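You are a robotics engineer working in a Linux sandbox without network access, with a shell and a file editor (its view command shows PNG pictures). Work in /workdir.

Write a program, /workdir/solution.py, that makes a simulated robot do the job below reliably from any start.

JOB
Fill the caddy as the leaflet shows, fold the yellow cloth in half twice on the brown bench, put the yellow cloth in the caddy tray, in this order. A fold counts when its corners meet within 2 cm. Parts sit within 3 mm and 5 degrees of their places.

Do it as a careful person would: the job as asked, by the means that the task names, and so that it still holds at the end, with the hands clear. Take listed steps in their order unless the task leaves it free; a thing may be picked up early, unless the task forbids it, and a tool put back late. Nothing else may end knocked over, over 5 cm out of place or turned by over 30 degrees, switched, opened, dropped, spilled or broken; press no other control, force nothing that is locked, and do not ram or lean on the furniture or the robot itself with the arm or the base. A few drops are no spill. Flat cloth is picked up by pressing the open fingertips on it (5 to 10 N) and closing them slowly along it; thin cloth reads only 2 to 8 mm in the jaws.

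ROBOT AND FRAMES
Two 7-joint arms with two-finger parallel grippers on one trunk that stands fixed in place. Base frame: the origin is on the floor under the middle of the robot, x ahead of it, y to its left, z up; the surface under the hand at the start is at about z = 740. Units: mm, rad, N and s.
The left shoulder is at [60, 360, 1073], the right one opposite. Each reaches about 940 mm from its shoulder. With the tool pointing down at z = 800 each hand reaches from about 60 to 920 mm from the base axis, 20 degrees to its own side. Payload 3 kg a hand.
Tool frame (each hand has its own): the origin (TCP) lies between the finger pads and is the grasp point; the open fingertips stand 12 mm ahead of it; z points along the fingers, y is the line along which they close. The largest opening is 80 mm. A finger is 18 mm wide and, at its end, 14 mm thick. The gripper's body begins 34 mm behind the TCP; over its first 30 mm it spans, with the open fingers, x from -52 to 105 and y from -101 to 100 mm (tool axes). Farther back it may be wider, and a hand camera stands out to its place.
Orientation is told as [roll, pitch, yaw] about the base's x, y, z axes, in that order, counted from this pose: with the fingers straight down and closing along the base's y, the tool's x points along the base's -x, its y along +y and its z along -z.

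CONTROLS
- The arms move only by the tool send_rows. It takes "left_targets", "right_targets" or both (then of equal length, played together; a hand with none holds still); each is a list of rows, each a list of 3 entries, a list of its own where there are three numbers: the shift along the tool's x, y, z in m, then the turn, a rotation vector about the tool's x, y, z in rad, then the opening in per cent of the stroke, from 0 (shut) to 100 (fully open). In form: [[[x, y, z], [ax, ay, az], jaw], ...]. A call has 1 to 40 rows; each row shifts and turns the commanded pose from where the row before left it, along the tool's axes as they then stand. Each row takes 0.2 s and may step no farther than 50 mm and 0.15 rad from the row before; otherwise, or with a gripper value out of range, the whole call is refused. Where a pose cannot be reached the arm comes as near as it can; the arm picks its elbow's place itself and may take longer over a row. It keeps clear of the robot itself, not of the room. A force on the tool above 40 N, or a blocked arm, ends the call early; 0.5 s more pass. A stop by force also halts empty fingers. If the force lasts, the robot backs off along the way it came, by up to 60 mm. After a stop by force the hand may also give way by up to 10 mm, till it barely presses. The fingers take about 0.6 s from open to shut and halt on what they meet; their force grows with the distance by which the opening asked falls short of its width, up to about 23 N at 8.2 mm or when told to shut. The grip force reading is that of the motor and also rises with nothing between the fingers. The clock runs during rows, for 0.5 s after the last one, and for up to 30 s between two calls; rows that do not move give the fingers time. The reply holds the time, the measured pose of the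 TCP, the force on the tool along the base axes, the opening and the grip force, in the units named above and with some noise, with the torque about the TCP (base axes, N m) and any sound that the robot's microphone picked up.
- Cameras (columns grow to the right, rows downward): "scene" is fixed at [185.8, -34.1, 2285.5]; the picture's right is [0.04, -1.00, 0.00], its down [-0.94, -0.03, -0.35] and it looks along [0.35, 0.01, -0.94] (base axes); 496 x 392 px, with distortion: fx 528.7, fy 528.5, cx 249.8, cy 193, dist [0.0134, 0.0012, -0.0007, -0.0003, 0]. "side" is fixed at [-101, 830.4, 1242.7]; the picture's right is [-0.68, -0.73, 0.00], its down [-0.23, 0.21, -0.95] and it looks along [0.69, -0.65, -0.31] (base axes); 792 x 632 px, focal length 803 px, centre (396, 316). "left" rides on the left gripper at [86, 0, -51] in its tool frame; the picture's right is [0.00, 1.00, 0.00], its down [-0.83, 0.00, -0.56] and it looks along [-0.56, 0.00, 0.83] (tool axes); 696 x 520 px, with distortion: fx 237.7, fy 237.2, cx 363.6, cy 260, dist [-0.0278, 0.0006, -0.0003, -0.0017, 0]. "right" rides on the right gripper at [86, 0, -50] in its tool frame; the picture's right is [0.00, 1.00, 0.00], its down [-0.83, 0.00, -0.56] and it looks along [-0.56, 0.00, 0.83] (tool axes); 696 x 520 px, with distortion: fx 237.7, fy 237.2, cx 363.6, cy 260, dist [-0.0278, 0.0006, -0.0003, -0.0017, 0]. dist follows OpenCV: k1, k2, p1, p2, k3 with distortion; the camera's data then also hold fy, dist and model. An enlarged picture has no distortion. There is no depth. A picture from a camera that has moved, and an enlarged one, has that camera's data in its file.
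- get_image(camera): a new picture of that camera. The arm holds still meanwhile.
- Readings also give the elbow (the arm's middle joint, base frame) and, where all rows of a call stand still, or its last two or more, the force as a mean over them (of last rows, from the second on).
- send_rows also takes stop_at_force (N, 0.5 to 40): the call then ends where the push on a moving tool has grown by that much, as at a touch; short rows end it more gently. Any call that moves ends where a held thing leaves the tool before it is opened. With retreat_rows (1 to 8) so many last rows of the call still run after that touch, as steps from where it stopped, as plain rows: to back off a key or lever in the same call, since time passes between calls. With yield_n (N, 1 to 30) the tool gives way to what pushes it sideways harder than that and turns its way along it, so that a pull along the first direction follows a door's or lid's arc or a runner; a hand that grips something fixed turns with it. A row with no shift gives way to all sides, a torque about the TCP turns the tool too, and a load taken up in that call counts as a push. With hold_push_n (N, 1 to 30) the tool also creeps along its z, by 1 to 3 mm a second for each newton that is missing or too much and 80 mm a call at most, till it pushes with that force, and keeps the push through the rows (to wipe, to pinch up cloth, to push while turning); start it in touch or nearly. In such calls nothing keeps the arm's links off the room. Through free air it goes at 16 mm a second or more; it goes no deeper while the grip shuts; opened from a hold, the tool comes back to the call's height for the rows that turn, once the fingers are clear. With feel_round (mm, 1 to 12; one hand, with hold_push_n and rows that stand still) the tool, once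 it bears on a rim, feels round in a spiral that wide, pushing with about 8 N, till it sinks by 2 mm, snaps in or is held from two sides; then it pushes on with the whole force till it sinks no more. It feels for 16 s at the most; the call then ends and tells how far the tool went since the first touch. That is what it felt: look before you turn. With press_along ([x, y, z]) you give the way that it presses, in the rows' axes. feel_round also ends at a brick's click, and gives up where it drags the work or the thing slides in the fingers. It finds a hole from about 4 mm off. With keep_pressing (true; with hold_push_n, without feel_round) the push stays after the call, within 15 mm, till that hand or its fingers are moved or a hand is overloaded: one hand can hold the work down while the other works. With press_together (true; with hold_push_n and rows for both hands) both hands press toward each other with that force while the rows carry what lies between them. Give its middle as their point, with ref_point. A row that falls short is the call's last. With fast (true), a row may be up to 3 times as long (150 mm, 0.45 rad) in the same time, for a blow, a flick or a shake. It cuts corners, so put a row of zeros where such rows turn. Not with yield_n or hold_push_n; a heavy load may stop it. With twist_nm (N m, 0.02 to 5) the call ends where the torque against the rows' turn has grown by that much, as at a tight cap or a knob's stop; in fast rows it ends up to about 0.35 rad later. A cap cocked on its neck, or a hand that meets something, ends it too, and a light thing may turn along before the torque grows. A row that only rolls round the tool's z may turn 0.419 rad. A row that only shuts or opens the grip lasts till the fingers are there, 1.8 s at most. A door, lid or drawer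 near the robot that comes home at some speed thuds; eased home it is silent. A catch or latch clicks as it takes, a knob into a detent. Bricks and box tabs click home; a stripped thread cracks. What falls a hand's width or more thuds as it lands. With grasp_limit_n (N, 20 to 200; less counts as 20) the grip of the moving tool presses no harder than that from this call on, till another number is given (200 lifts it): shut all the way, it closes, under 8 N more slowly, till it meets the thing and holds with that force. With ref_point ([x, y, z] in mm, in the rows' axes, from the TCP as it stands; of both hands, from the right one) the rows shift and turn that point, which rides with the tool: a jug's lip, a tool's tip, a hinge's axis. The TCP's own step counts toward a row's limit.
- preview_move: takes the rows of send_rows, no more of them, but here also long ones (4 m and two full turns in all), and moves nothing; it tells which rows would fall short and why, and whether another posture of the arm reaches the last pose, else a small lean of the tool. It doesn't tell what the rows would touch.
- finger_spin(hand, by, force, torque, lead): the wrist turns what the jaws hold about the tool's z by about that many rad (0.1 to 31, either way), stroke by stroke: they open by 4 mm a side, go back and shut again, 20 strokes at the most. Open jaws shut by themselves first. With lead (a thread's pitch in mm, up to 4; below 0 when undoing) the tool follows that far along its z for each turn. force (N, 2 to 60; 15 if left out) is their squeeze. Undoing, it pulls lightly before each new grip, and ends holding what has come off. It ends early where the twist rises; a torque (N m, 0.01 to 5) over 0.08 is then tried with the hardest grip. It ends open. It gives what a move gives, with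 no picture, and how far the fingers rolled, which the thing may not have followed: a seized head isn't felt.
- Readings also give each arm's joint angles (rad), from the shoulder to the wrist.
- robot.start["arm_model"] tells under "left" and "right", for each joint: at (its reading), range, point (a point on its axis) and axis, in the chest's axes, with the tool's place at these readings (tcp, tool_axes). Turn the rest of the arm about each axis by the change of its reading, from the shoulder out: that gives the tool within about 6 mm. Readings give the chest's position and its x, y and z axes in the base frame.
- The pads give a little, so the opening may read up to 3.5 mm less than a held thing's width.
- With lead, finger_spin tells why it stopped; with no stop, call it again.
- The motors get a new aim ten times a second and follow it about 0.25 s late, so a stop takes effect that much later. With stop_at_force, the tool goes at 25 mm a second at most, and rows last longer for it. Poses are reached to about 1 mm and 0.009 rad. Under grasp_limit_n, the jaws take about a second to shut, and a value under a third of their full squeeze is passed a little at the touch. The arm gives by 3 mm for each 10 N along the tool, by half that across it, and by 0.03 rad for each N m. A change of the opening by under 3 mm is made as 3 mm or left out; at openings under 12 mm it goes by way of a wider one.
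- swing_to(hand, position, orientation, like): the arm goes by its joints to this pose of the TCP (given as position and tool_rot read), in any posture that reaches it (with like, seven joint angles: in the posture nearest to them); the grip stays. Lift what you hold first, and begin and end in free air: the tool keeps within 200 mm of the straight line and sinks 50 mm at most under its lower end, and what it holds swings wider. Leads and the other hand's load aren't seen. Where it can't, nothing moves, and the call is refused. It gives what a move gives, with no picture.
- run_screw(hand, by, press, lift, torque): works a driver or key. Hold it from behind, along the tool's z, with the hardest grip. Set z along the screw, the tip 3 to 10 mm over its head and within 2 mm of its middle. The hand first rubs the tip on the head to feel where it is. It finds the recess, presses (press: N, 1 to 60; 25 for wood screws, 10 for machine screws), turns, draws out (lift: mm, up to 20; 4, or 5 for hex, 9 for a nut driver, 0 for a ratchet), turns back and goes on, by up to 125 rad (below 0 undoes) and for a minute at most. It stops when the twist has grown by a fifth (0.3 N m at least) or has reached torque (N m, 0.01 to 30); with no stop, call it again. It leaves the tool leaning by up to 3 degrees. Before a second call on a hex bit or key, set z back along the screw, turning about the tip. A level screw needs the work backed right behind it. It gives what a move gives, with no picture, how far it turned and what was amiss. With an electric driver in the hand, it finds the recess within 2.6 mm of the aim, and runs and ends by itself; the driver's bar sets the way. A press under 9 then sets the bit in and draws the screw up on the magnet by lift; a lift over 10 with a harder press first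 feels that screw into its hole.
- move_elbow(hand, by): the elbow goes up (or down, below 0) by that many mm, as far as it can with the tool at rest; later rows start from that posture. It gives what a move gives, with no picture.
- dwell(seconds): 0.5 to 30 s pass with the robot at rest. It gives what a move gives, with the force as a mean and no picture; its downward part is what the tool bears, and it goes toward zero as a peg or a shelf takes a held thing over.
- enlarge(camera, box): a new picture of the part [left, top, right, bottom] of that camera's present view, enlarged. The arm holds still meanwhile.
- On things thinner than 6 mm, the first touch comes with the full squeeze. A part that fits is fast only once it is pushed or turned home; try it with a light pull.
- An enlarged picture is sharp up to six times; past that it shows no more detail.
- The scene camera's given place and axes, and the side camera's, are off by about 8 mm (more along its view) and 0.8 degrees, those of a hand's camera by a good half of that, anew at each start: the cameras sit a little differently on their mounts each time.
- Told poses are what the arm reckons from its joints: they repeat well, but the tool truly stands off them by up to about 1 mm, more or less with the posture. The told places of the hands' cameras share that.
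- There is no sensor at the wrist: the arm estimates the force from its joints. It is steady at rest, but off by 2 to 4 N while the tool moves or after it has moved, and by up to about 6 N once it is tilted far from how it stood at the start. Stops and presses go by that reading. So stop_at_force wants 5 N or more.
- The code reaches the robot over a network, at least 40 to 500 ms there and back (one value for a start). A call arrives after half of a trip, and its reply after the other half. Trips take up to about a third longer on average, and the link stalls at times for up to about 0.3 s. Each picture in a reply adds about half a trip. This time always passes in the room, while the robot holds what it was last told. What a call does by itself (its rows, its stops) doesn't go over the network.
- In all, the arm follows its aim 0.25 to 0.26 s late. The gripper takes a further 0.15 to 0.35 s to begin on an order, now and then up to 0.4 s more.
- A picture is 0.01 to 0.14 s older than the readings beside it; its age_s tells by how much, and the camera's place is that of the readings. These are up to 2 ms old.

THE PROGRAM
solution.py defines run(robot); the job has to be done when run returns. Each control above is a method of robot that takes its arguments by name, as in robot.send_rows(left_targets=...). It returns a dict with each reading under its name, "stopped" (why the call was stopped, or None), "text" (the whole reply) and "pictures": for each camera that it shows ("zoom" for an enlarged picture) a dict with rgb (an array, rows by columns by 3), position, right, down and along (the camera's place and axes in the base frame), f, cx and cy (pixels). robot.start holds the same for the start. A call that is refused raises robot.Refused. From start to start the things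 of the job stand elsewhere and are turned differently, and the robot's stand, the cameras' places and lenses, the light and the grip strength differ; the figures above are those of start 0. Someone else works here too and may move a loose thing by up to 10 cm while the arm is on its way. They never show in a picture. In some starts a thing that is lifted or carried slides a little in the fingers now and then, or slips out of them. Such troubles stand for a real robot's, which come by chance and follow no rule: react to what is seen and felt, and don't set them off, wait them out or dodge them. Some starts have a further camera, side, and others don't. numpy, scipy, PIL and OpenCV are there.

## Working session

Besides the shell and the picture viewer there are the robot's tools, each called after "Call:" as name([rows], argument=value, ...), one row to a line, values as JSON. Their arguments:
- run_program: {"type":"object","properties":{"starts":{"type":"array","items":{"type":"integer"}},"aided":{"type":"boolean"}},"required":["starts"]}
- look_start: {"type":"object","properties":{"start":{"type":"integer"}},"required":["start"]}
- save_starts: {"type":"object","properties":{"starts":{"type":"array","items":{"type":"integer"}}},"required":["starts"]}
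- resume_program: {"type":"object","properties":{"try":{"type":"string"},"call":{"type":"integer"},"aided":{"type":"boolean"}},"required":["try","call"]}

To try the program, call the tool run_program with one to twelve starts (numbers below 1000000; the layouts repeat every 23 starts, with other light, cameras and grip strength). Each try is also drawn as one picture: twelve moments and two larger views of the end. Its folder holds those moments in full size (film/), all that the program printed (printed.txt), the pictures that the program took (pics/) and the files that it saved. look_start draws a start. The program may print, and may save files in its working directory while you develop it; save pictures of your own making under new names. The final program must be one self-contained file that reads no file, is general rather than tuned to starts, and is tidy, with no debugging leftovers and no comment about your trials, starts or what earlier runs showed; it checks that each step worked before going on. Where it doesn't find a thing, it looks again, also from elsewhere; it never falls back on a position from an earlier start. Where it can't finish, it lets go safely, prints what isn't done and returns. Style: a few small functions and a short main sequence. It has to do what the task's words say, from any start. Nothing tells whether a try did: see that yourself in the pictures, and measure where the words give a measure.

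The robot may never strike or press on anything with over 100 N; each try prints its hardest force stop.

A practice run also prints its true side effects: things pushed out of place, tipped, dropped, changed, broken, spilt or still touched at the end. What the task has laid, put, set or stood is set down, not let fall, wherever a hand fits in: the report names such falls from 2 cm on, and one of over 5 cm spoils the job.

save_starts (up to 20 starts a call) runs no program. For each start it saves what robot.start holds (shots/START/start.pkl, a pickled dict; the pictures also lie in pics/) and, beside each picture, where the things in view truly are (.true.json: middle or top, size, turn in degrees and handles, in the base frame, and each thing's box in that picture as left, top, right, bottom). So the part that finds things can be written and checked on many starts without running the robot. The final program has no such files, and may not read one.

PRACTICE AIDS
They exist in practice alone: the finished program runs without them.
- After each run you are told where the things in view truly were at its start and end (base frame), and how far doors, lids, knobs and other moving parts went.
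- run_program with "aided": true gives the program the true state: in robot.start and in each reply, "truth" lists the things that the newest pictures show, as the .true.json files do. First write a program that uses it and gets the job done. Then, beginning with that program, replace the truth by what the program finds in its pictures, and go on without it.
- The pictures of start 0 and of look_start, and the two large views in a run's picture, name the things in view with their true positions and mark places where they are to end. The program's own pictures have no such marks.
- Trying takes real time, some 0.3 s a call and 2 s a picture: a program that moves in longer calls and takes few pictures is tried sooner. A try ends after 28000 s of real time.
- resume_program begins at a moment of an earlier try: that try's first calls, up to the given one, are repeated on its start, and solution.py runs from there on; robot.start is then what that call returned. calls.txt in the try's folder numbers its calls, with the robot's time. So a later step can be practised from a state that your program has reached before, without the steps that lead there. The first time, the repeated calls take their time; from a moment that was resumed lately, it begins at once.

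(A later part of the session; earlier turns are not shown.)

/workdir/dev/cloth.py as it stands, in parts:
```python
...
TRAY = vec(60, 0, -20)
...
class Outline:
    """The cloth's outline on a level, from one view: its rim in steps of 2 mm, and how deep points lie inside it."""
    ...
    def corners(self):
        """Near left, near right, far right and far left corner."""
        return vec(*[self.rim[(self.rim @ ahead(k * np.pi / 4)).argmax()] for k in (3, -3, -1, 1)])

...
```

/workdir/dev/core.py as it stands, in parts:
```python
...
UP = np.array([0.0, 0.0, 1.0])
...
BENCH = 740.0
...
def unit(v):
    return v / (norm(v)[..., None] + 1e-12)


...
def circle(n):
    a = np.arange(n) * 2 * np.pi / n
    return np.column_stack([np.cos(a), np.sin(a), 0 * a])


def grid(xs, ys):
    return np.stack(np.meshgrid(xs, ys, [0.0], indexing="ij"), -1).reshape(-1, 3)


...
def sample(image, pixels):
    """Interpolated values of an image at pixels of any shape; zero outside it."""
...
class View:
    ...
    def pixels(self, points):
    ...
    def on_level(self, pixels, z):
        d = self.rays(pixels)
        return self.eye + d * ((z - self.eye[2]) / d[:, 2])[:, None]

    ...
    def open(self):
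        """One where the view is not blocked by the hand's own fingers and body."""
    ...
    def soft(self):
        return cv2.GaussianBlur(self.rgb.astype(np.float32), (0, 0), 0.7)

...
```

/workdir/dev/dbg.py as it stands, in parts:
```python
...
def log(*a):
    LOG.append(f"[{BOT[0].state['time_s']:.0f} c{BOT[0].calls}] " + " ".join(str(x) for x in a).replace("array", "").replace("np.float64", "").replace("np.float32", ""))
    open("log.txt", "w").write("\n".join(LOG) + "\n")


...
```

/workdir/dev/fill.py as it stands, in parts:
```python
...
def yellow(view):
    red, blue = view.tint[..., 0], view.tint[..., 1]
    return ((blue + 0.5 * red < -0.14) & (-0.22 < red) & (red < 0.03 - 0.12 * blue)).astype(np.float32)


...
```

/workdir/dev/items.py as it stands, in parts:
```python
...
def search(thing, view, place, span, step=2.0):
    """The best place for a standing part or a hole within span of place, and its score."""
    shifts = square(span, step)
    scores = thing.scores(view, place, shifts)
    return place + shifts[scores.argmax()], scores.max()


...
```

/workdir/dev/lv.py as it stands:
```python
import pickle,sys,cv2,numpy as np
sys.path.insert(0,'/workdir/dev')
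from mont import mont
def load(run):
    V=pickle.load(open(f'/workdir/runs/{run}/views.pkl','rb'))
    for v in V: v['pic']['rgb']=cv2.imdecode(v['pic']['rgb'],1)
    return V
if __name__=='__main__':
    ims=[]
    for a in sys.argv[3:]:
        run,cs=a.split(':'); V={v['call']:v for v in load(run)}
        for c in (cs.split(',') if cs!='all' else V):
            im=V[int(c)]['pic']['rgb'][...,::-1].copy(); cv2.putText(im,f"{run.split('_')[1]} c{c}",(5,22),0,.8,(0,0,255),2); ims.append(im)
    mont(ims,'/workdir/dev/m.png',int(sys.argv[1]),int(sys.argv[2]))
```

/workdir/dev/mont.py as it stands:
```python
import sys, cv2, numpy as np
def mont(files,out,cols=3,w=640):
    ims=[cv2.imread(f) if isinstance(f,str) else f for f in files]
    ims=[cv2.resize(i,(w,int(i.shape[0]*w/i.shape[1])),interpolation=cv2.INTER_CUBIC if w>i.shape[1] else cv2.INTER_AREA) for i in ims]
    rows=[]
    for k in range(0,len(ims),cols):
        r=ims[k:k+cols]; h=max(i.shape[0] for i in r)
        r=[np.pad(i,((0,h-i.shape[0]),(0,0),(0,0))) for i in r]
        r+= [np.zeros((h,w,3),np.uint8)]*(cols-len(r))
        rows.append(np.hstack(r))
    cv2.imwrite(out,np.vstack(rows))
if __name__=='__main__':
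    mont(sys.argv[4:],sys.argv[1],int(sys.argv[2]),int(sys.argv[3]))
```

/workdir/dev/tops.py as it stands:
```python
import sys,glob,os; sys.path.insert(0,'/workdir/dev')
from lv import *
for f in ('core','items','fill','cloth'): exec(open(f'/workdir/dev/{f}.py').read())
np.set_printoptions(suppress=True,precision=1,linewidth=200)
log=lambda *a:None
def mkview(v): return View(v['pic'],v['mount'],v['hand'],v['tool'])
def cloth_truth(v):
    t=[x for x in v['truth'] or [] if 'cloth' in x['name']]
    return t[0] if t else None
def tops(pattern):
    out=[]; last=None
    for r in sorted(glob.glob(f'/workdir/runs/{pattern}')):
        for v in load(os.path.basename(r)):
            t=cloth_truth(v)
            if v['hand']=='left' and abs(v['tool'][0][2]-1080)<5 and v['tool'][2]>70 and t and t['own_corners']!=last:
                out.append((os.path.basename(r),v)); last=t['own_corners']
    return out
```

```bash
cd /workdir/dev; cat > f2.py <<'E'
import sys,glob,re,ast
import numpy as np
np.set_printoptions(suppress=True,precision=0,linewidth=220)
def cs(l):
    m=re.search(r'(\[\[-?\d+, -?\d+, -?\d+\](, \[-?\d+, -?\d+, -?\d+\]){3}\])',l)
    return np.array(ast.literal_eval(m.group(1))) if m else None
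def f(a): return '('+','.join(f'{int(round(x))}' for x in a)+')'
for r in sorted(sum([glob.glob(f'/workdir/runs/{p}') for p in sys.argv[1].split(',')],[])):
    L=open(r+'/log.txt').read().split('\n'); top1=None
    for i,l in enumerate(L):
        if ' STATE 0 fold' in l or ' STATE 1 fold' in l:
            c=cs(l); n=1 if ' STATE 0' in l else 2
            blk=[]
            for m in L[i+1:]:
                blk.append(m)
                if ' STATE ' in m: break
            g=lambda k:next((m for m in blk if f'] {k} ' in m),'')
            dep=re.search(r'depth \[(.*?)\]',g('depth')); gp=re.search(r'clipped ([\d.]+) (\[.*?\])',g('clipped'))
            e=cs(blk[-1]); tr='TROUBLE' if any('TROUBLE' in m for m in blk) else ''
            if e is None or not gp: print(r[-7:],n,'aborted');continue
            near=np.argsort(c[:,0])[:2]; far=np.argsort(c[:,0])[2:]
            ap=re.search(r'apex (\[\[.*?\]\])',g('apex')); apt=cs(g('apex').split('TRUE')[1]) if ap else None
            if n==1:
                near=near[np.argsort(-c[near,1])]; far=far[np.argsort(-c[far,1])]; top1=set(near)
                err=np.array(ast.literal_eval(ap.group(1)))-apt[far,:2] if ap else np.zeros((2,2))
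                print(r[-7:],'F1 dep',np.array(dep.group(1).split(),float),'z',c[near,2],gp.group(1),gp.group(2),'under',f(apt[far[0],:2]),'seen-true',f(err[0]),f(err[1]),'moved',f(e[far[0],:2]-apt[far[0],:2]),'top-bot L',f(e[near[0],:2]-e[far[0],:2]),'R',f(e[near[1],:2]-e[far[1],:2]),tr)
            else:
                ni=[k for k in near if k in top1][0]; no=[k for k in near if k!=ni][0]; fi=[k for k in far if k in top1][0]; fo=[k for k in far if k!=fi][0]
                err=np.array(ast.literal_eval(ap.group(1)))[0]-apt[fo,:2]
                print(r[-7:],'  F2 dep',np.array(dep.group(1).split(),float),'z',c[no,2],gp.group(1),gp.group(2),'before near',f(c[ni,:2]-c[no,:2]),'far',f(c[fi,:2]-c[fo,:2]),'under',f(apt[fo,:2]),'seen-true',f(err),'apex fi',f(apt[fi,:2]-apt[fo,:2]),'| rel bottom: fi',f(e[fi,:2]-e[fo,:2]),'ni',f(e[ni,:2]-e[fo,:2]),'no',f(e[no,:2]-e[fo,:2]),tr)
                order=[fo,fi,ni,no]
        if ' STATE 2 ' in l or ' TRAY ' in l:
            e=cs(l); d=e[order[1:],:2]-e[order[0],:2]
            if ' TRAY ' in l: d=d@np.array([[0,-1],[1,0]])*[-1,-1]*[-1,-1]
            print(r[-7:],'      ',re.search(r'STATE 2 \w+|TRAY',l).group(0),f(e[order[0]]),*[f(x) for x in d],re.search(r'MISS \d+',l).group(0))
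E
python f2.py '063_*'
```

```text
start47 F1 dep [10. 11.] z [730 731] 0.7 [2.0, 2.0] under (513,361) seen-true (-1,3) (7,4) moved (0,0) top-bot L (1,-1) R (3,0) 
start47   F2 dep [16. 14.] z 729 0.7 [3.1, 3.5] before near (-2,-4) far (-1,-1) under (554,232) seen-true (9,13) apex fi (10,11) | rel bottom: fi (10,10) ni (5,-2) no (6,1) 
start47        STATE 2 slide_out (552,232,743) (10,10) (5,-2) (6,1) MISS 14
start47        STATE 2 slide_out (503,220,743) (10,11) (6,-1) (7,2) MISS 15
start47        STATE 2 slide_out (503,220,743) (10,11) (6,-1) (7,2) MISS 15
start47        STATE 2 stow (503,220,743) (10,11) (6,-1) (7,2) MISS 15
start47        TRAY (717,-252,751) (10,11) (14,5) (12,5) MISS 15
start48 F1 dep [13. 12.] z [734 732] 0.7 [1.9, 1.9] under (520,179) seen-true (1,2) (-2,2) moved (0,0) top-bot L (-2,-5) R (-1,0) 
start48   F2 dep [12. 13.] z 734 0.7 [3.4, 4.3] before near (-1,1) far (-4,2) under (532,53) seen-true (11,11) apex fi (8,9) | rel bottom: fi (8,9) ni (12,5) no (18,6) 
start48        STATE 2 slide_out (532,53,742) (8,9) (12,5) (18,6) MISS 19
start48        STATE 2 stow (495,67,740) (9,9) (12,5) (18,5) MISS 19
start48        TRAY (721,-458,750) (5,8) (17,8) (19,7) MISS 20
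start49 F1 dep [12. 10.] z [737 735] 0.7 [2.0, 2.0] under (517,150) seen-true (-2,0) (2,0) moved (1,0) top-bot L (-4,-4) R (4,-4) TROUBLE
start49 F1 dep [11. 10.] z [733 733] 0.7 [2.0, 2.0] under (521,154) seen-true (-3,-1) (1,0) moved (0,0) top-bot L (-6,-4) R (5,-5) TROUBLE
start49 F1 dep [10. 10.] z [738 731] 0.7 [2.0, 2.0] under (520,156) seen-true (-1,1) (1,0) moved (1,0) top-bot L (-7,-8) R (3,-6) TROUBLE
start50 F1 dep [13. 13.] z [736 736] 0.7 [2.0, 2.0] under (516,155) seen-true (-1,2) (6,2) moved (0,0) top-bot L (2,-6) R (9,-3) TROUBLE
start50 F1 dep [13. 11.] z [735 731] 0.7 [1.7, 2.0] under (515,153) seen-true (-1,1) (6,3) moved (0,0) top-bot L (2,-3) R (8,-2) TROUBLE
start50 F1 dep [11. 11.] z [738 735] 0.7 [1.7, 2.0] under (517,157) seen-true (-1,1) (5,2) moved (0,0) top-bot L (3,-2) R (7,-3) TROUBLE
start56 F1 dep [13. 13.] z [753 734] 0.7 [1.9, 1.9] under (517,261) seen-true (-1,2) (-4,2) moved (1,0) top-bot L (1,0) R (0,-2) 
start56   F2 dep [21. 10.] z 724 0.7 [3.8, 2.6] before near (-5,-1) far (1,-2) under (566,135) seen-true (3,7) apex fi (3,5) | rel bottom: fi (2,5) ni (-4,-7) no (9,-9) TROUBLE
start56 F1 dep [12. 14.] z [735 736] 0.7 [1.9, 2.2] under (516,252) seen-true (-1,3) (-4,3) moved (2,1) top-bot L (-2,4) R (2,1) 
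start56   F2 dep [17. 14.] z 731 0.7 [2.9, 2.6] before near (0,-3) far (4,2) under (565,142) seen-true (0,12) apex fi (-1,10) | rel bottom: fi (0,9) ni (-6,-2) no (-7,-1) TROUBLE
start57 F1 dep [11. 13.] z [735 739] 0.7 [1.8, 1.8] under (520,273) seen-true (-3,3) (11,3) moved (-2,2) top-bot L (3,-1) R (19,-4) 
start57 F1 dep [10. 12.] z [736 737] 0.7 [1.8, 2.0] under (519,282) seen-true (-2,3) (9,2) moved (-1,1) top-bot L (4,-1) R (12,-2) 
start57 F1 dep [10. 12.] z [735 735] 0.7 [1.8, 2.0] under (520,283) seen-true (-2,2) (8,2) moved (-1,0) top-bot L (3,-1) R (9,-3) 
start58 F1 dep [15. 13.] z [738 739] 0.7 [2.1, 2.0] under (537,195) seen-true (1,-1) (0,3) moved (-4,1) top-bot L (3,-3) R (1,0) 
start58   F2 dep [13. 13.] z 731 0.7 [3.8, 3.6] before near (-2,-1) far (-3,-4) under (540,64) seen-true (0,-2) apex fi (5,0) | rel bottom: fi (5,1) ni (5,-1) no (6,0) 
start58        STATE 2 slide_out (539,63,742) (5,1) (5,-1) (6,0) MISS 6
start58        STATE 2 stow (503,77,742) (5,0) (5,-2) (6,-1) MISS 6
start58        TRAY (712,-446,750) (3,2) (11,3) (9,3) MISS 11
start59 F1 dep [14. 11.] z [737 731] 0.7 [1.9, 2.2] under (517,363) seen-true (-2,0) (9,2) moved (0,0) top-bot L (4,-3) R (5,-2) 
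start59 F1 dep [13. 11.] z [735 735] 0.7 [1.9, 1.9] under (515,376) seen-true (-1,1) (22,0) moved (-1,1) top-bot L (4,-7) R (18,-3) 
start59   F2 dep [11. 14.] z 728 0.7 [2.6, 3.7] before near (-6,-17) far (-6,-5) under (541,207) seen-true (-2,1) apex fi (17,8) | rel bottom: fi (16,8) ni (2,-18) no (2,-1) 
start59        STATE 2 slide_out (539,207,743) (16,8) (2,-18) (2,-1) MISS 30
start59        STATE 2 stow (501,217,743) (17,6) (0,-18) (2,-1) MISS 29
start59        TRAY (714,-248,751) (17,6) (4,-15) (5,3) MISS 25
start61 F1 dep [13. 14.] z [742 737] 0.7 [1.9, 1.9] under (520,279) seen-true (-3,2) (2,1) moved (0,0) top-bot L (0,-1) R (6,-1) 
start61   F2 dep [19. 14.] z 722 0.7 [3.0, 3.5] before near (-4,-5) far (-2,-1) under (555,140) seen-true (-6,0) apex fi (9,8) | rel bottom: fi (9,8) ni (-4,2) no (-6,6) 
start61        STATE 2 slide_out (554,140,743) (9,8) (-4,2) (-6,6) MISS 15
start61        STATE 2 stow (507,116,743) (9,9) (-3,2) (-5,6) MISS 14
start61        TRAY (720,-343,750) (4,7) (2,3) (-2,6) MISS 8
start64 F1 dep [11. 12.] z [734 739] 0.7 [1.9, 1.9] under (519,157) seen-true (0,3) (0,0) moved (0,0) top-bot L (0,-7) R (4,-2) TROUBLE
start64 F1 dep [10. 13.] z [745 739] 0.7 [1.9, 1.9] under (518,153) seen-true (-1,3) (-1,2) moved (0,0) top-bot L (4,-2) R (3,-2) TROUBLE
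start64 F1 dep [13. 13.] z [738 736] 0.7 [1.9, 1.9] under (516,151) seen-true (1,4) (0,1) moved (1,0) top-bot L (-1,-3) R (2,-1) TROUBLE
start65 F1 dep [15. 12.] z [743 734] 0.7 [2.0, 2.0] under (516,235) seen-true (-2,0) (1,3) moved (0,0) top-bot L (1,-4) R (4,0) 
start65   F2 dep [16. 12.] z 723 0.7 [3.7, 2.7] before near (-2,-4) far (-4,-2) under (551,74) seen-true (-2,-1) apex fi (1,0) | rel bottom: fi (1,0) ni (-4,-6) no (5,-5) 
start65        STATE 2 slide_out (548,73,743) (1,0) (-4,-6) (5,-5) MISS 9
start65        STATE 2 slide_out (504,74,741) (1,-1) (-10,-5) (-12,-7) MISS 14
start65        STATE 2 stow (511,78,742) (1,-1) (-11,-4) (-13,-5) MISS 15
start65        TRAY (709,-386,750) (0,0) (-8,1) (-10,2) MISS 10
start66 F1 dep [12. 12.] z [740 733] 0.7 [1.8, 1.8] under (515,143) seen-true (1,2) (0,0) moved (1,0) top-bot L (3,-1) R (3,-2) TROUBLE
start66 F1 dep [13. 13.] z [734 735] 0.7 [1.8, 2.1] under (513,142) seen-true (1,2) (0,0) moved (2,-1) top-bot L (1,-2) R (6,-2) TROUBLE
start66 F1 dep [13. 13.] z [736 737] 0.7 [1.8, 2.1] under (514,139) seen-true (1,2) (-1,1) moved (3,-1) top-bot L (1,1) R (2,0) TROUBLE
start66 F1 dep [12. 12.] z [737 734] 0.7 [1.8, 2.1] under (515,137) seen-true (1,2) (-2,2) moved (3,0) top-bot L (0,1) R (2,0) TROUBLE
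```

```bash
cd /workdir/dev; cat > f3.py <<'E'
import sys,glob,re,ast
import numpy as np
exec(open('f2.py').read().split('for r in sorted')[0])
for r in sorted(sum([glob.glob(f'/workdir/runs/{p}') for p in sys.argv[1].split(',')],[])):
    L=open(r+'/log.txt').read().split('\n'); top1=None
    for i,l in enumerate(L):
        if ' STATE 0 fold' in l: top1=set(np.argsort(cs(l)[:,0])[:2])
        if ' STATE 1 fold' in l:
            c=cs(l); near=np.argsort(c[:,0])[:2]; far=np.argsort(c[:,0])[2:]
            ni=[k for k in near if k in top1][0]; no=[k for k in near if k!=ni][0]; fi=[k for k in far if k in top1][0]; fo=[k for k in far if k!=fi][0]
            out=[]
            for m in L[i:]:
                k=m.split()[2]
                if k in('STATE','clipped','hang','apex','laid'):
                    e=cs(m.split('TRUE')[-1]); out.append(f"{k[:4]} n{f(e[ni]-e[no])} f{f(e[fi]-e[fo])}")
                    if k=='STATE' and m!=l: break
            print(r[-2:],' | '.join(out))
E
python f3.py '063_*'; grep -h "apex" ../runs/063_start59/log.txt ../runs/063_start57/log.txt | cut -c1-60
```

```text
47 STAT n(-2,-4,2) f(-1,-1,2) | clip n(-3,-4,4) f(-1,0,2) | hang n(-1,-4,4) f(9,10,9) | apex n(-1,-4,5) f(10,11,-2) | laid n(-3,-4,4) f(10,10,-2) | STAT n(-1,-3,2) f(10,10,-2)
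48 STAT n(-1,1,1) f(-4,2,1) | clip n(-3,2,5) f(-6,3,1) | hang n(-1,2,5) f(2,6,11) | apex n(-1,1,5) f(8,9,-1) | laid n(-3,1,5) f(8,9,-1) | STAT n(-6,-1,1) f(8,9,-1)
56 STAT n(-5,-1,3) f(1,-2,4) | clip n(-24,-4,32) f(0,-1,4) | hang n(-15,-3,34) f(21,5,5) | apex n(-12,-3,36) f(3,5,-1) | laid n(-28,-4,24) f(3,6,-1) | STAT n(-13,2,28) f(2,5,-1)
56 STAT n(0,-3,2) f(4,2,2) | clip n(0,-2,1) f(4,2,1) | hang n(0,-3,1) f(15,11,0) | apex n(0,-3,0) f(-1,10,-5) | laid n(0,-3,1) f(-1,10,-6) | STAT n(1,-1,1) f(0,9,-2)
58 STAT n(-2,-1,6) f(-3,-4,7) | clip n(0,-2,3) f(-4,-3,7) | hang n(0,-1,1) f(20,1,7) | apex n(0,-2,2) f(5,0,-1) | laid n(-1,-1,2) f(6,1,-1) | STAT n(-1,-1,2) f(5,1,-1)
59 STAT n(-6,-17,3) f(-6,-5,2) | clip n(-1,-18,3) f(-7,-5,2) | hang n(0,-18,2) f(12,-13,5) | apex n(0,-17,2) f(17,8,-2) | laid n(-1,-18,3) f(17,8,-2) | STAT n(0,-17,0) f(16,8,-2)
61 STAT n(-4,-5,5) f(-2,-1,2) | clip n(-1,-5,3) f(-2,-2,2) | hang n(2,-4,2) f(10,2,4) | apex n(1,-4,3) f(9,8,-7) | laid n(-1,-5,3) f(9,9,-7) | STAT n(2,-4,1) f(9,8,-2)
65 STAT n(-2,-4,3) f(-4,-2,2) | clip n(-29,-1,19) f(-3,-3,2) | hang n(-15,-2,33) f(21,-6,1) | apex n(-13,-2,33) f(1,0,-3) | laid n(-28,-2,23) f(1,0,-4) | STAT n(-9,-1,24) f(1,0,-2)
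[265 c119] apex [[515.3, 363.4], [550.3, 53.0]] [1.9, 1.9] T
[467 c203] apex [[513.7, 376.8], [543.8, 61.3]] [1.9, 1.9] T
[564 c248] apex [[538.6, 208.0], [571.1, 58.7]] [2.6, 3.0] T
[342 c147] apex [[516.7, 276.4], [530.0, -35.8]] [1.8, 1.8] 
[504 c210] apex [[517.3, 284.7], [525.0, -29.6]] [1.8, 2.0] 
[701 c294] apex [[517.7, 284.7], [525.5, -28.8]] [1.8, 1.8] 
```

```bash
cd /workdir; python dev/lv.py 3 620 063_start59:202,203,247,248 063_start57:147 063_start65:226
```

```text
(no output)
```

View /workdir/dev/m.png

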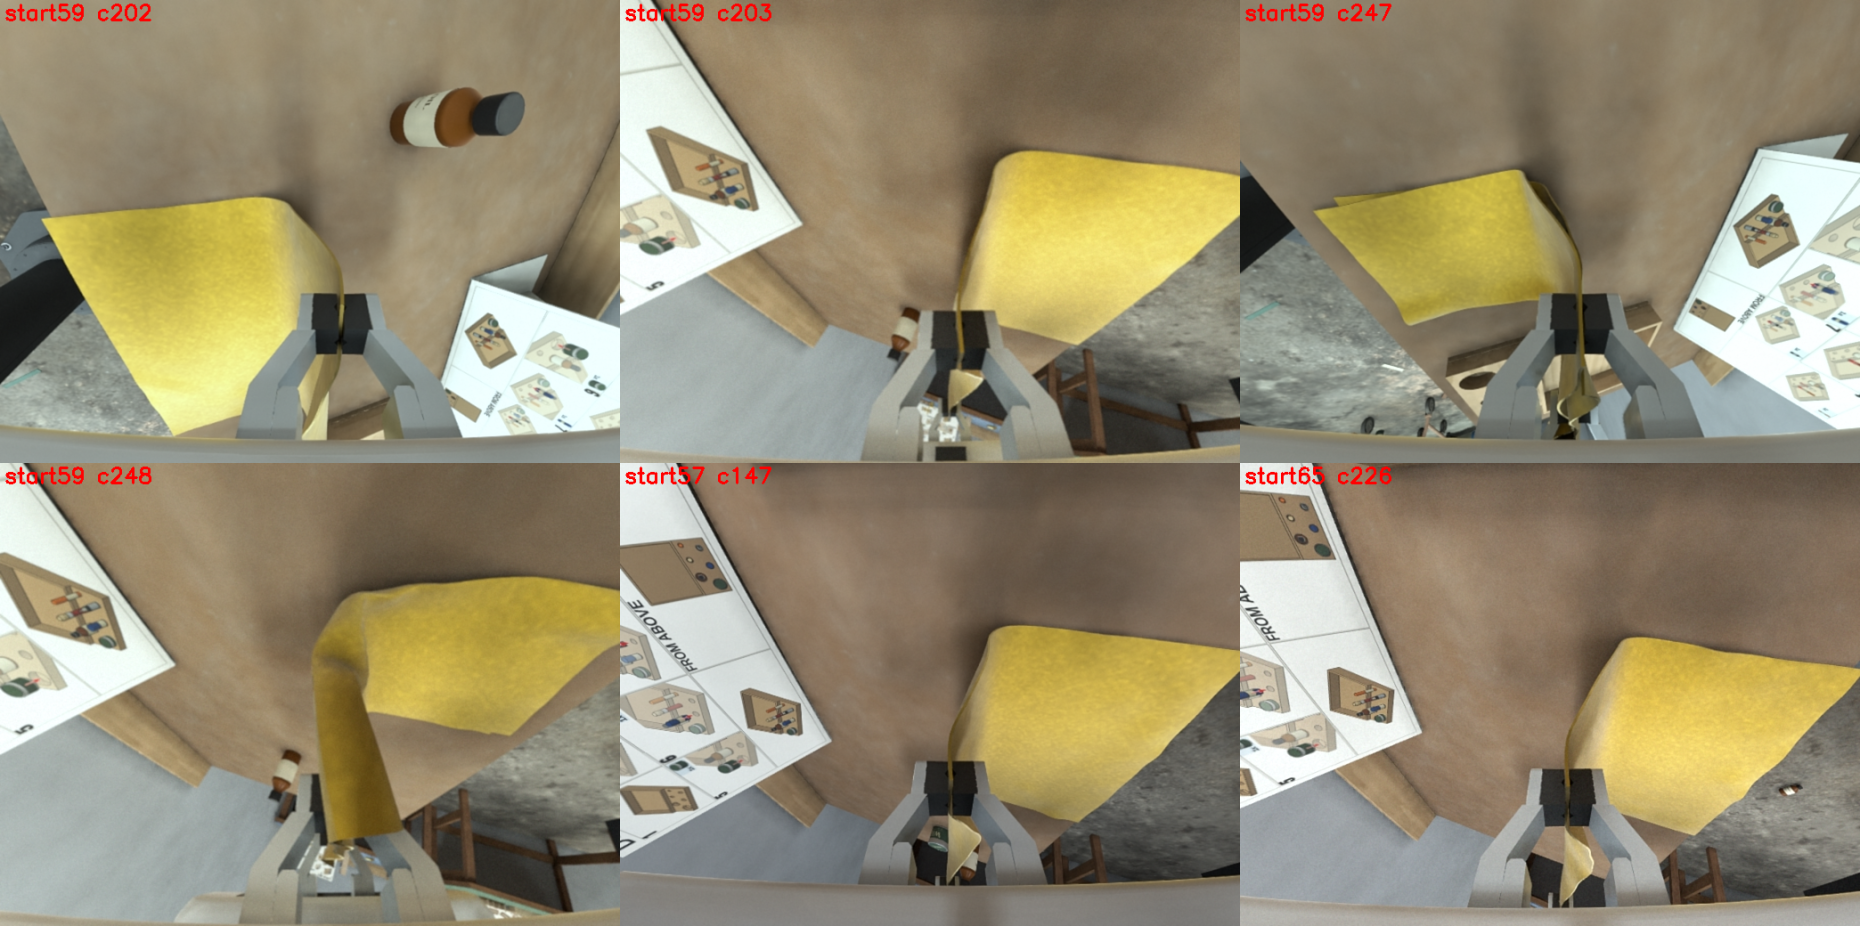

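```bash
cd /workdir; grep -h "posture\|] laid.*TRUE" runs/063_start64/log.txt runs/063_start56/log.txt | grep -v "laid \[[0-9.]*, [0-9.]*\] TRUE" | sed 's/TRUE.*//' | head -12 | cut -c1-170; python - <<'E'
import pickle
s=pickle.load(open('/workdir/shots/0/start.pkl','rb'))
print([j['range'] for j in s['arm_model']['left']['joints']] if 'joints' in s['arm_model']['left'] else s['arm_model']['left'].keys())
E
for s in 47 59 65 48 56 57 58 61; do grep -h -B1 -A0 "STATE 1 turn\|STATE 1 slide_out 1" runs/063_start$s/log.txt | grep STATE | sed 's/.*MISS//' ; done; grep -h "overhang" runs/063_start{47,65,48,58,61,56}/log.txt | awk '{printf "%.0f/%.0f ",$4,$5}'; cat dev/kin.py
```

```text
[280 c111] posture left [ 0.52  0.53 -0.04  2.3  -2.4   0.43  1.27] [261.9, 249.1, 1303.9] [ 0.02 -0.29  0.92]
[284 c113] posture right [ 0.32  0.53  0.14  2.32 -2.36  0.49  1.15] [275.0, -277.0, 1304.8] [ 0.82 -0.39  1.02]
[304 c119] laid [1.9, 1.9] [([538.5, 134.4]), ([ 540.4, -143.5])] [([-0.6, -0. ,  0.4]), ([-0.6,  0.7,  1.1])] 
[450 c173] posture left [ 0.4   0.52  0.06  2.31 -2.39  0.46  1.21] [269.2, 266.0, 1306.0] [0.12 0.03 1.52]
[454 c175] posture right [ 0.38  0.52  0.08  2.32 -2.4   0.47  1.22] [269.9, -269.1, 1305.1] [-0.18 -0.33  0.62]
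[474 c181] laid [1.9, 1.9] [([536.7, 140.1]), ([ 540.9, -140.4])] [([ 0.3, -1.1, -0.7]), ([ 0.7,  0.4, -1. ])] 
[608 c236] posture left [ 0.39  0.52  0.07  2.32 -2.39  0.47  1.2 ] [270.0, 267.8, 1306.0] [0.42 0.26 0.82]
[612 c238] posture right [ 0.39  0.52  0.07  2.31 -2.39  0.46  1.2 ] [269.9, -267.1, 1304.9] [-0.08 -0.19  0.42]
[632 c244] laid [1.9, 1.9] [([538.4, 136.8]), ([ 540.6, -148.1])] [([-0. , -0.9, -0.1]), ([-1.2, -0.3,  2.9])] 
[338 c132] posture left [ 0.25  0.47 -0.01  2.43 -2.58  0.48  1.25] [269.1, 307.9, 1318.0] [-0.4  -0.11  0.07]
[342 c134] posture right [-0.17  0.85  0.8   2.2  -2.27  0.81  0.78] [341.9, -347.9, 1238.1] [ 0.3  -0.24  0.07]
[363 c140] laid [1.9, 1.9] [([539. , 248.2]), ([556.4, -30. ])] [([-0.9, -0.4,  0.8]), ([-0.2,  1.4, -0.4])] 
dict_keys(['at', 'range', 'point', 'axis', 'slides', 'tcp', 'tool_axes'])
 315 [[539, 47, 741], [542, 47, 743], [514, 360, 742], [513, 361, 741]]
 315 [[532, 281, 741], [532, 277, 743], [844, 315, 743], [845, 315, 741]]
 316 [[546, 48, 745], [541, 50, 743], [517, 363, 741], [521, 360, 743]]
 316 [[531, 275, 745], [533, 280, 743], [845, 314, 741], [843, 309, 743]]
 320 [[540, 58, 743], [522, 61, 744], [514, 377, 741], [518, 370, 743]]
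 320 [[536, 272, 743], [539, 290, 744], [854, 308, 741], [847, 303, 743]]
 316 [[516, 235, 741], [514, -81, 741], [518, -81, 743], [517, 231, 743]]
 315 [[855, 152, 741], [540, 143, 741], [540, 140, 743], [852, 150, 743]]
 317 [[520, 179, 741], [519, -138, 741], [518, -138, 743], [518, 174, 742]]
 316 [[854, 102, 741], [538, 90, 741], [538, 91, 743], [849, 104, 742]]
 313 [[535, -52, 746], [535, -50, 744], [518, 261, 741], [519, 261, 745]]
 314 [[536, 183, 744], [538, 184, 742], [848, 210, 741], [849, 209, 746]]
 309 [[516, 257, 743], [535, -51, 749], [533, -52, 748], [518, 253, 741]]
 311 [[850, 208, 743], [542, 182, 749], [540, 184, 747], [846, 206, 741]]
 317 [[528, -34, 742], [516, -32, 741], [518, 283, 741], [522, 282, 743]]
 316 [[534, 181, 742], [536, 192, 741], [849, 206, 741], [848, 203, 743]]
 317 [[527, -34, 742], [518, -31, 741], [519, 283, 741], [522, 282, 743]]
 316 [[537, 185, 742], [540, 193, 741], [853, 200, 741], [852, 197, 743]]
 317 [[533, 196, 741], [519, -121, 741], [520, -121, 743], [536, 193, 748]]
 318 [[861, 97, 741], [544, 102, 741], [543, 100, 743], [858, 93, 748]]
 314 [[522, -35, 742], [516, -34, 741], [520, 279, 741], [520, 278, 743]]
 313 [[539, 188, 742], [540, 193, 741], [852, 198, 741], [851, 198, 743]]
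-85/-22 12/14 -14/-31 19/17 -33/-26 5/21 6/23 17/23 -53/-52 -15/-20 8/15 -33/-23 18/15 -21/-25 18/15 -28/-26 25/15 20/18 -37/-86 -19/-19 -17/-18 16/15 -18/-26 15/16 -20/-27 16/16 -1/-0 -1/-0 -2/0 -2/0 1/-5 -36/-17 -30/17 18/16 -25/-22 16/16 -19/-30 15/14 -15/8 16/17 -21/-26 22/17 -30/-23 16/20 -29/11 16/16 -18/-31 23/12 -14/-15 15/17 -22/-31 20/17 import pickle,sys; sys.path.insert(0,'/workdir')
import numpy as np
from solution import *
S=pickle.load(open('/workdir/shots/1/start.pkl','rb')); M=S['arm_model']; chest=np.array(S['chest position'],float)
def fk(h,q):
    m=M[h]; R=np.eye(3); t=np.zeros(3); pts=[]
    for k in range(7):
        a=np.array(m['axis'][k],float); p=np.array(m['point'][k],float)
        pts.append(R@p+t+chest)
        r=turn(a/np.linalg.norm(a)*(q[k]-m['at'][k])); t=t+R@(p-r@p); R=R@r
    return R@np.array(m['tcp'])+t+chest, R@np.array(m['tool_axes']).T, pts
def ik(h,pos,axes,n=60,seed=0):
    lo,hi=np.array(M[h]['range']).T; rng=np.random.default_rng(seed); out=[]
    for _ in range(n):
        def f(q):
            p,R,_=fk(h,q); return np.r_[(p-pos)/100,Rotation.from_matrix(axes.T@R).as_rotvec()*3]
        r=least_squares(f,rng.uniform(lo,hi),bounds=(lo,hi),max_nfev=60)
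        if r.cost<1e-5: out.append((min((r.x-lo).min(),(hi-r.x).min()),r.x,fk(h,r.x)[2][3]))
    return sorted(out,key=lambda o:-o[0])
if __name__=='__main__':
    np.set_printoptions(precision=2,suppress=True,linewidth=200)
    print(M['left']['range']); print(fk('left',S['left_joint angles'])[:2],S['left_position'])
    for h,y in (('left',242),('right',138),('left',60),('right',-45)):
        for lean in (0.7,1.05):
            a=cloth_axes(h,0,0.15,lean)
            for m,q,e in ik(h,vec(490,y,740)-12*a[:,2],a,24)[:4]: print(h,y,lean,round(m,2),q,e.round())
```

```bash
cd /workdir; for s in 47 59 65 48 58 61; do grep -h -B3 -A1 "STATE 2 slide_out 0\|TRAY" runs/063_start$s/log.txt | grep -e "STATE 2" -e TRAY -e oblong | sed -e 's/\[\[.*//' -e 's/^[^ ]* [^ ]* //' | uniq | tr '\n' ' '; echo; done; grep -h "CLOSE" runs/063_start{47,59,65,48,58,61}/log.txt | awk '{printf "%s ",$2}'; cat dev/t8.py
```

```text
oblong [152.61 152.8  162.63 166.45] 1.082 STATE 2 slide_out 0 0 HALF 10 MISS 14  TRAY HALF 13 MISS 15  oblong [162.33 143.51 146.41 162.93] 1.059 
oblong [150.86 153.74 152.1  165.62] 1.094 STATE 2 slide_out 0 0 HALF 17 MISS 30  TRAY HALF 16 MISS 25  oblong [153.21 149.34 152.37 158.35] 1.08 
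oblong [153.42 163.18 161.23 155.06] 1.056 STATE 2 slide_out 0 1 HALF 7 MISS 9  TRAY HALF 2 MISS 10  oblong [158.68 148.96 156.19 162.65] 1.047 
oblong [157.48 156.1  161.11 158.76] 1.052 STATE 2 slide_out 0 0 HALF 12 MISS 19  TRAY HALF 9 MISS 20  oblong [150.88 152.   156.6  162.38] 1.065 
oblong [155.38 156.9  160.1  163.77] 1.032 STATE 2 slide_out 0 1 HALF 5 MISS 6  TRAY HALF 4 MISS 11  oblong [155.06 149.17 154.72 161.06] 1.047 
oblong [155.51 159.09 160.61 169.73] 1.044 STATE 2 slide_out 0 0 HALF 12 MISS 15  TRAY HALF 5 MISS 8  oblong [158.73 139.16 152.82 140.39] 1.078 
c112] c122] c133] c157] c168] c179] c190] c205] c129] c139] c213] c223] c234] c258] c269] c284] c236] c246] c257] c281] c292] c303] c318] c166] c176] c187] c211] c222] c237] c225] c235] c246] c270] c281] c296] c132] c142] c153] c177] c188] c203] # rectified close-ups of the cloth's corners: run:call ...
from t4 import *
ims=[]
for a in sys.argv[1:]:
    run,cs=a.split(':'); V={v['call']:v for v in load(run)}
    for c in cs.split(','):
        v=V[int(c)]; view=mkview(v); t=cloth_truth(v); C=np.array(t['own_corners'],float); done=[]
        for k in C:
            if any(norm(k-d)<60 for d in done): continue
            done.append(k); x0,y0=k[:2]
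            g=grid(np.arange(x0+45,x0-45,-.25),np.arange(y0+45,y0-45,-.25)).reshape(360,360,3)+744*UP
            im=sample(view.rgb,view.pixels(g))[...,::-1].astype(float); m=np.median(im[...,1][im[...,0]<0.6*im[...,1]])
            im=np.clip((im-m)*2.5+150,0,255).astype(np.uint8)
            for q in C:
                p=view.on_level(view.pixels(q[None]),744)[0]; cv2.circle(im,(int((y0+45-p[1])*4),int((x0+45-p[0])*4)),3,(255,0,0),1)
            cv2.putText(im,f"{run[:3]}_{run[9:]} c{c}",(5,20),0,.6,(255,255,255),2); ims.append(im)
mont(ims,'/workdir/dev/m.png',5,360)
```

```bash
cd /workdir/dev; python - <<'E'
from tops import *
ims=[]
for s,cs in (('47',(157,205)),('59',(258,284)),('65',(281,318)),('48',(211,237)),('58',(270,296)),('61',(177,203))):
    V={v['call']:v for v in load('063_start'+s)}
    for c in cs:
        v=V[c]; view=mkview(v); C=np.array(cloth_truth(v)['own_corners'],float); x0,y0,z=C.mean(0)
        g=grid(np.arange(x0+45,x0-45,-.3),np.arange(y0+45,y0-45,-.3)).reshape(300,300,3)+z*UP
        im=np.ascontiguousarray(sample(view.rgb,view.pixels(g))[...,::-1])
        for q in C:
            p=view.on_level(view.pixels(q[None]),z)[0]; cv2.circle(im,(int((y0+45-p[1])/.3),int((x0+45-p[0])/.3)),3,(255,0,0),1)
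        cv2.putText(im,f"{s} c{c}",(5,20),0,.6,(255,255,255),2); ims.append(im)
mont(ims,'m.png',6,300)
E
```

```text
(no output)
```

View /workdir/dev/m.png

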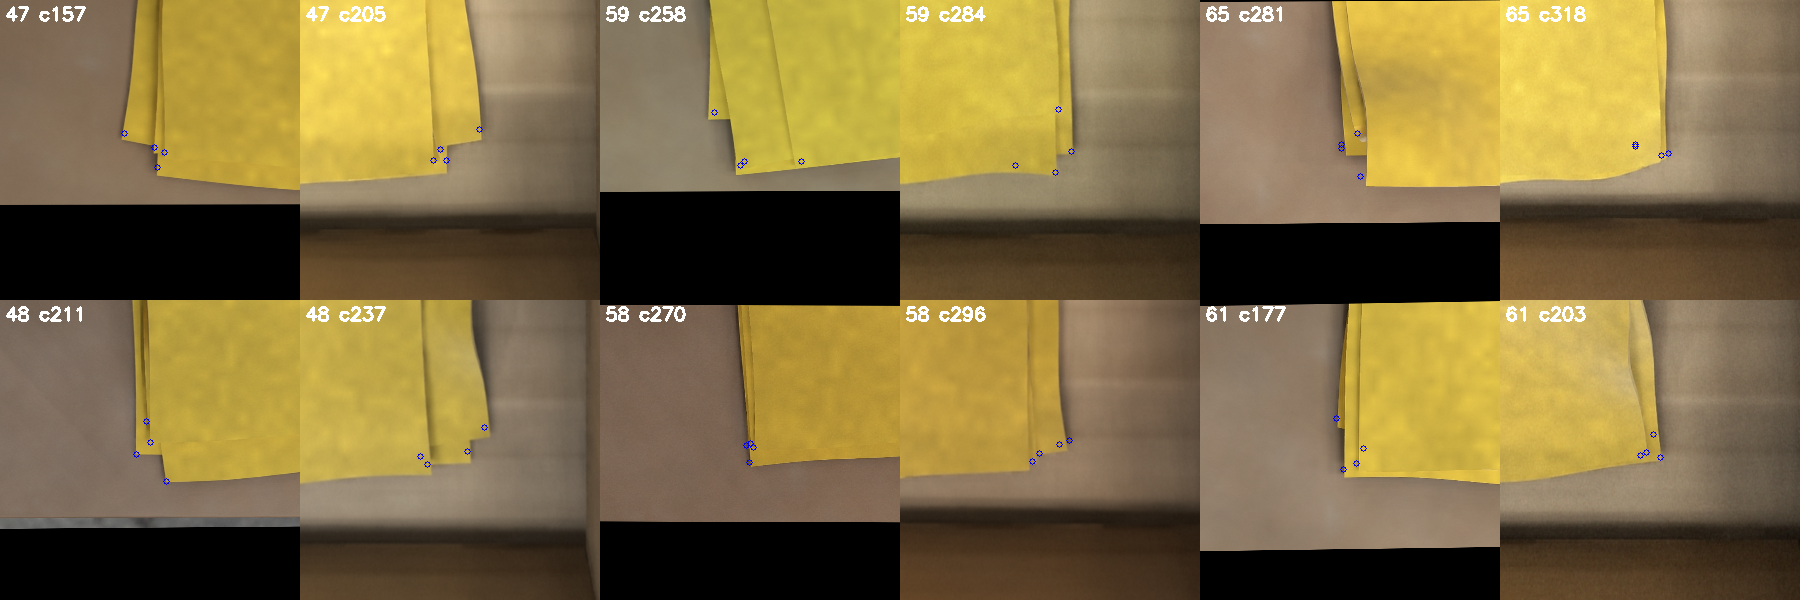

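```bash
cd /workdir/dev; cat > t11.py <<'E'
from tops import *
def stagger(view, cloth, k):
    c = cloth.corners()
    corner, ways = c[k], unit(c[[k - 1, (k + 1) % 4]] - c[k])
    light = np.log(view.soft[..., :2].sum(2) + 20)
    runs, offsets, slopes = np.arange(16, 52.0), np.arange(-14, 42, 0.25), np.arange(-0.2, 0.21, 0.025)
    out = []
    for along, inward in (ways, ways[::-1]):
        across = offsets[:, None, None] + slopes[:, None] * (runs - 8)
        pixels = view.pixels(corner + runs[:, None] * along + across[..., None] * inward)
        rise = np.median(gaussian_filter1d(sample(light, pixels), 2, axis=0, order=1) * 4, 2).max(1)
        outer = offsets[(np.median(sample(yellow(view), pixels), 2) > 0.5).argmax(0)]
        pk=[(offsets[i],round(float(rise[i]),3)) for i in range(1,len(rise)-1) if rise[i]>0.008 and rise[i]==rise[max(0,i-6):i+7].max()]
        out.append((corner,inward,pk))
    return out
if __name__=='__main__':
  for s,cs in (('47',(157,205)),('59',(258,284)),('65',(281,318)),('48',(211,237)),('58',(270,296)),('61',(177,203))):
    V={v['call']:v for v in load('063_start'+s)}
    for k,c in enumerate(cs):
        v=V[c]; view=mkview(v); C=np.array(cloth_truth(v)['own_corners'],float); w=V[c-2]
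        cloth=Outline(mkview(w),C.mean(0),BENCH+3+k*10,300)
        for corner,inward,pk in stagger(view,cloth,k):
            print(s,c,inward[:2].round(),'true',((C[np.argsort(-C[:,2])]-corner)@inward).round(),' '.join(f'{a:.0f}:{b*1000:.0f}' for a,b in pk))
E
python t11.py
```

```text
47 157 [-0. -1.] true [15. 11. 13.  2.] 2:408 12:177
47 157 [ 1. -0.] true [-3. -3. -9.  0.] -11:321 6:8 12:9 32:9
47 205 [1. 0.] true [ -4.  -5.  -2. -11.] -11:162 -1:23 5:17 16:9 31:10
47 205 [-0.  1.] true [13. 11. -2. 10.] -13:20 -8:11 -3:351 12:105 24:10
59 258 [ 0. -1.] true [19.  2.  1. -5.] -9:370 -0:119 16:102 34:14 38:12 41:11
59 258 [1. 0.] true [ 1.  2. -0. 16.] -8:4414 -2:353 28:11 40:9
59 284 [1. 0.] true [-1. 17.  2. -4.] -13:247 0:147 11:18 34:8 37:9
59 284 [-0.  1.] true [-2. -3. -7. 11.] -13:13 -6:292 -0:83 8:10 10:8 40:8
65 281 [-0. -1.] true [ 6.  5. -0. -0.] 3:621 9:135 30:12
65 281 [1. 0.] true [-2.  7.  2.  3.] -10:376 27:19 31:17
65 318 [1. 0.] true [-2. -1. -4. -1.] -13:286 -6:197 -4:190 9:11 11:11
65 318 [-0.  1.] true [-1.  7. -3.  7.] -13:19 -4:342 5:10 14:10 20:9
48 211 [ 0. -1.] true [ 6.  5. 10.  2.] 2:362 7:153
48 211 [1. 0.] true [  2.   8. -10.  -2.] -11:328 4:11 18:9 36:8 41:10
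48 237 [1. 0.] true [-2. -1.  5. -2.] -13:170 -2:147 6:15
48 237 [-0.  1.] true [11. 13. -7. -1.] -13:12 -10:530 -5:453 10:230 20:11 30:13 41:9
58 270 [ 0. -1.] true [ 2.  1.  1. -0.] 1:512 10:10 23:11
58 270 [1. 0.] true [ 4.  5. -1.  4.] -1:350 20:11 22:8
58 296 [1. 0.] true [-5. -5. -3. -5.] -13:171 -6:146 3:18 13:9
58 296 [-0.  1.] true [ 9.  7. -2.  1.] -12:22 -0:265 10:103 21:14 30:10
61 177 [-0. -1.] true [ 5.  1.  7. -2.] -1:343 5:168 21:11 31:11 36:12
61 177 [ 1. -0.] true [ 2. -0.  6. 15.] -1:383 11:11 31:10
61 203 [1. 0.] true [-0. -3.  3. -4.] -13:126 -2:151 4:23 13:14 22:10 26:10
61 203 [-0.  1.] true [ 2. -2. -0.  4.] -11:17 -6:419 -2:389 2:92 7:66 13:12 15:12 22:8 28:9 30:10
```

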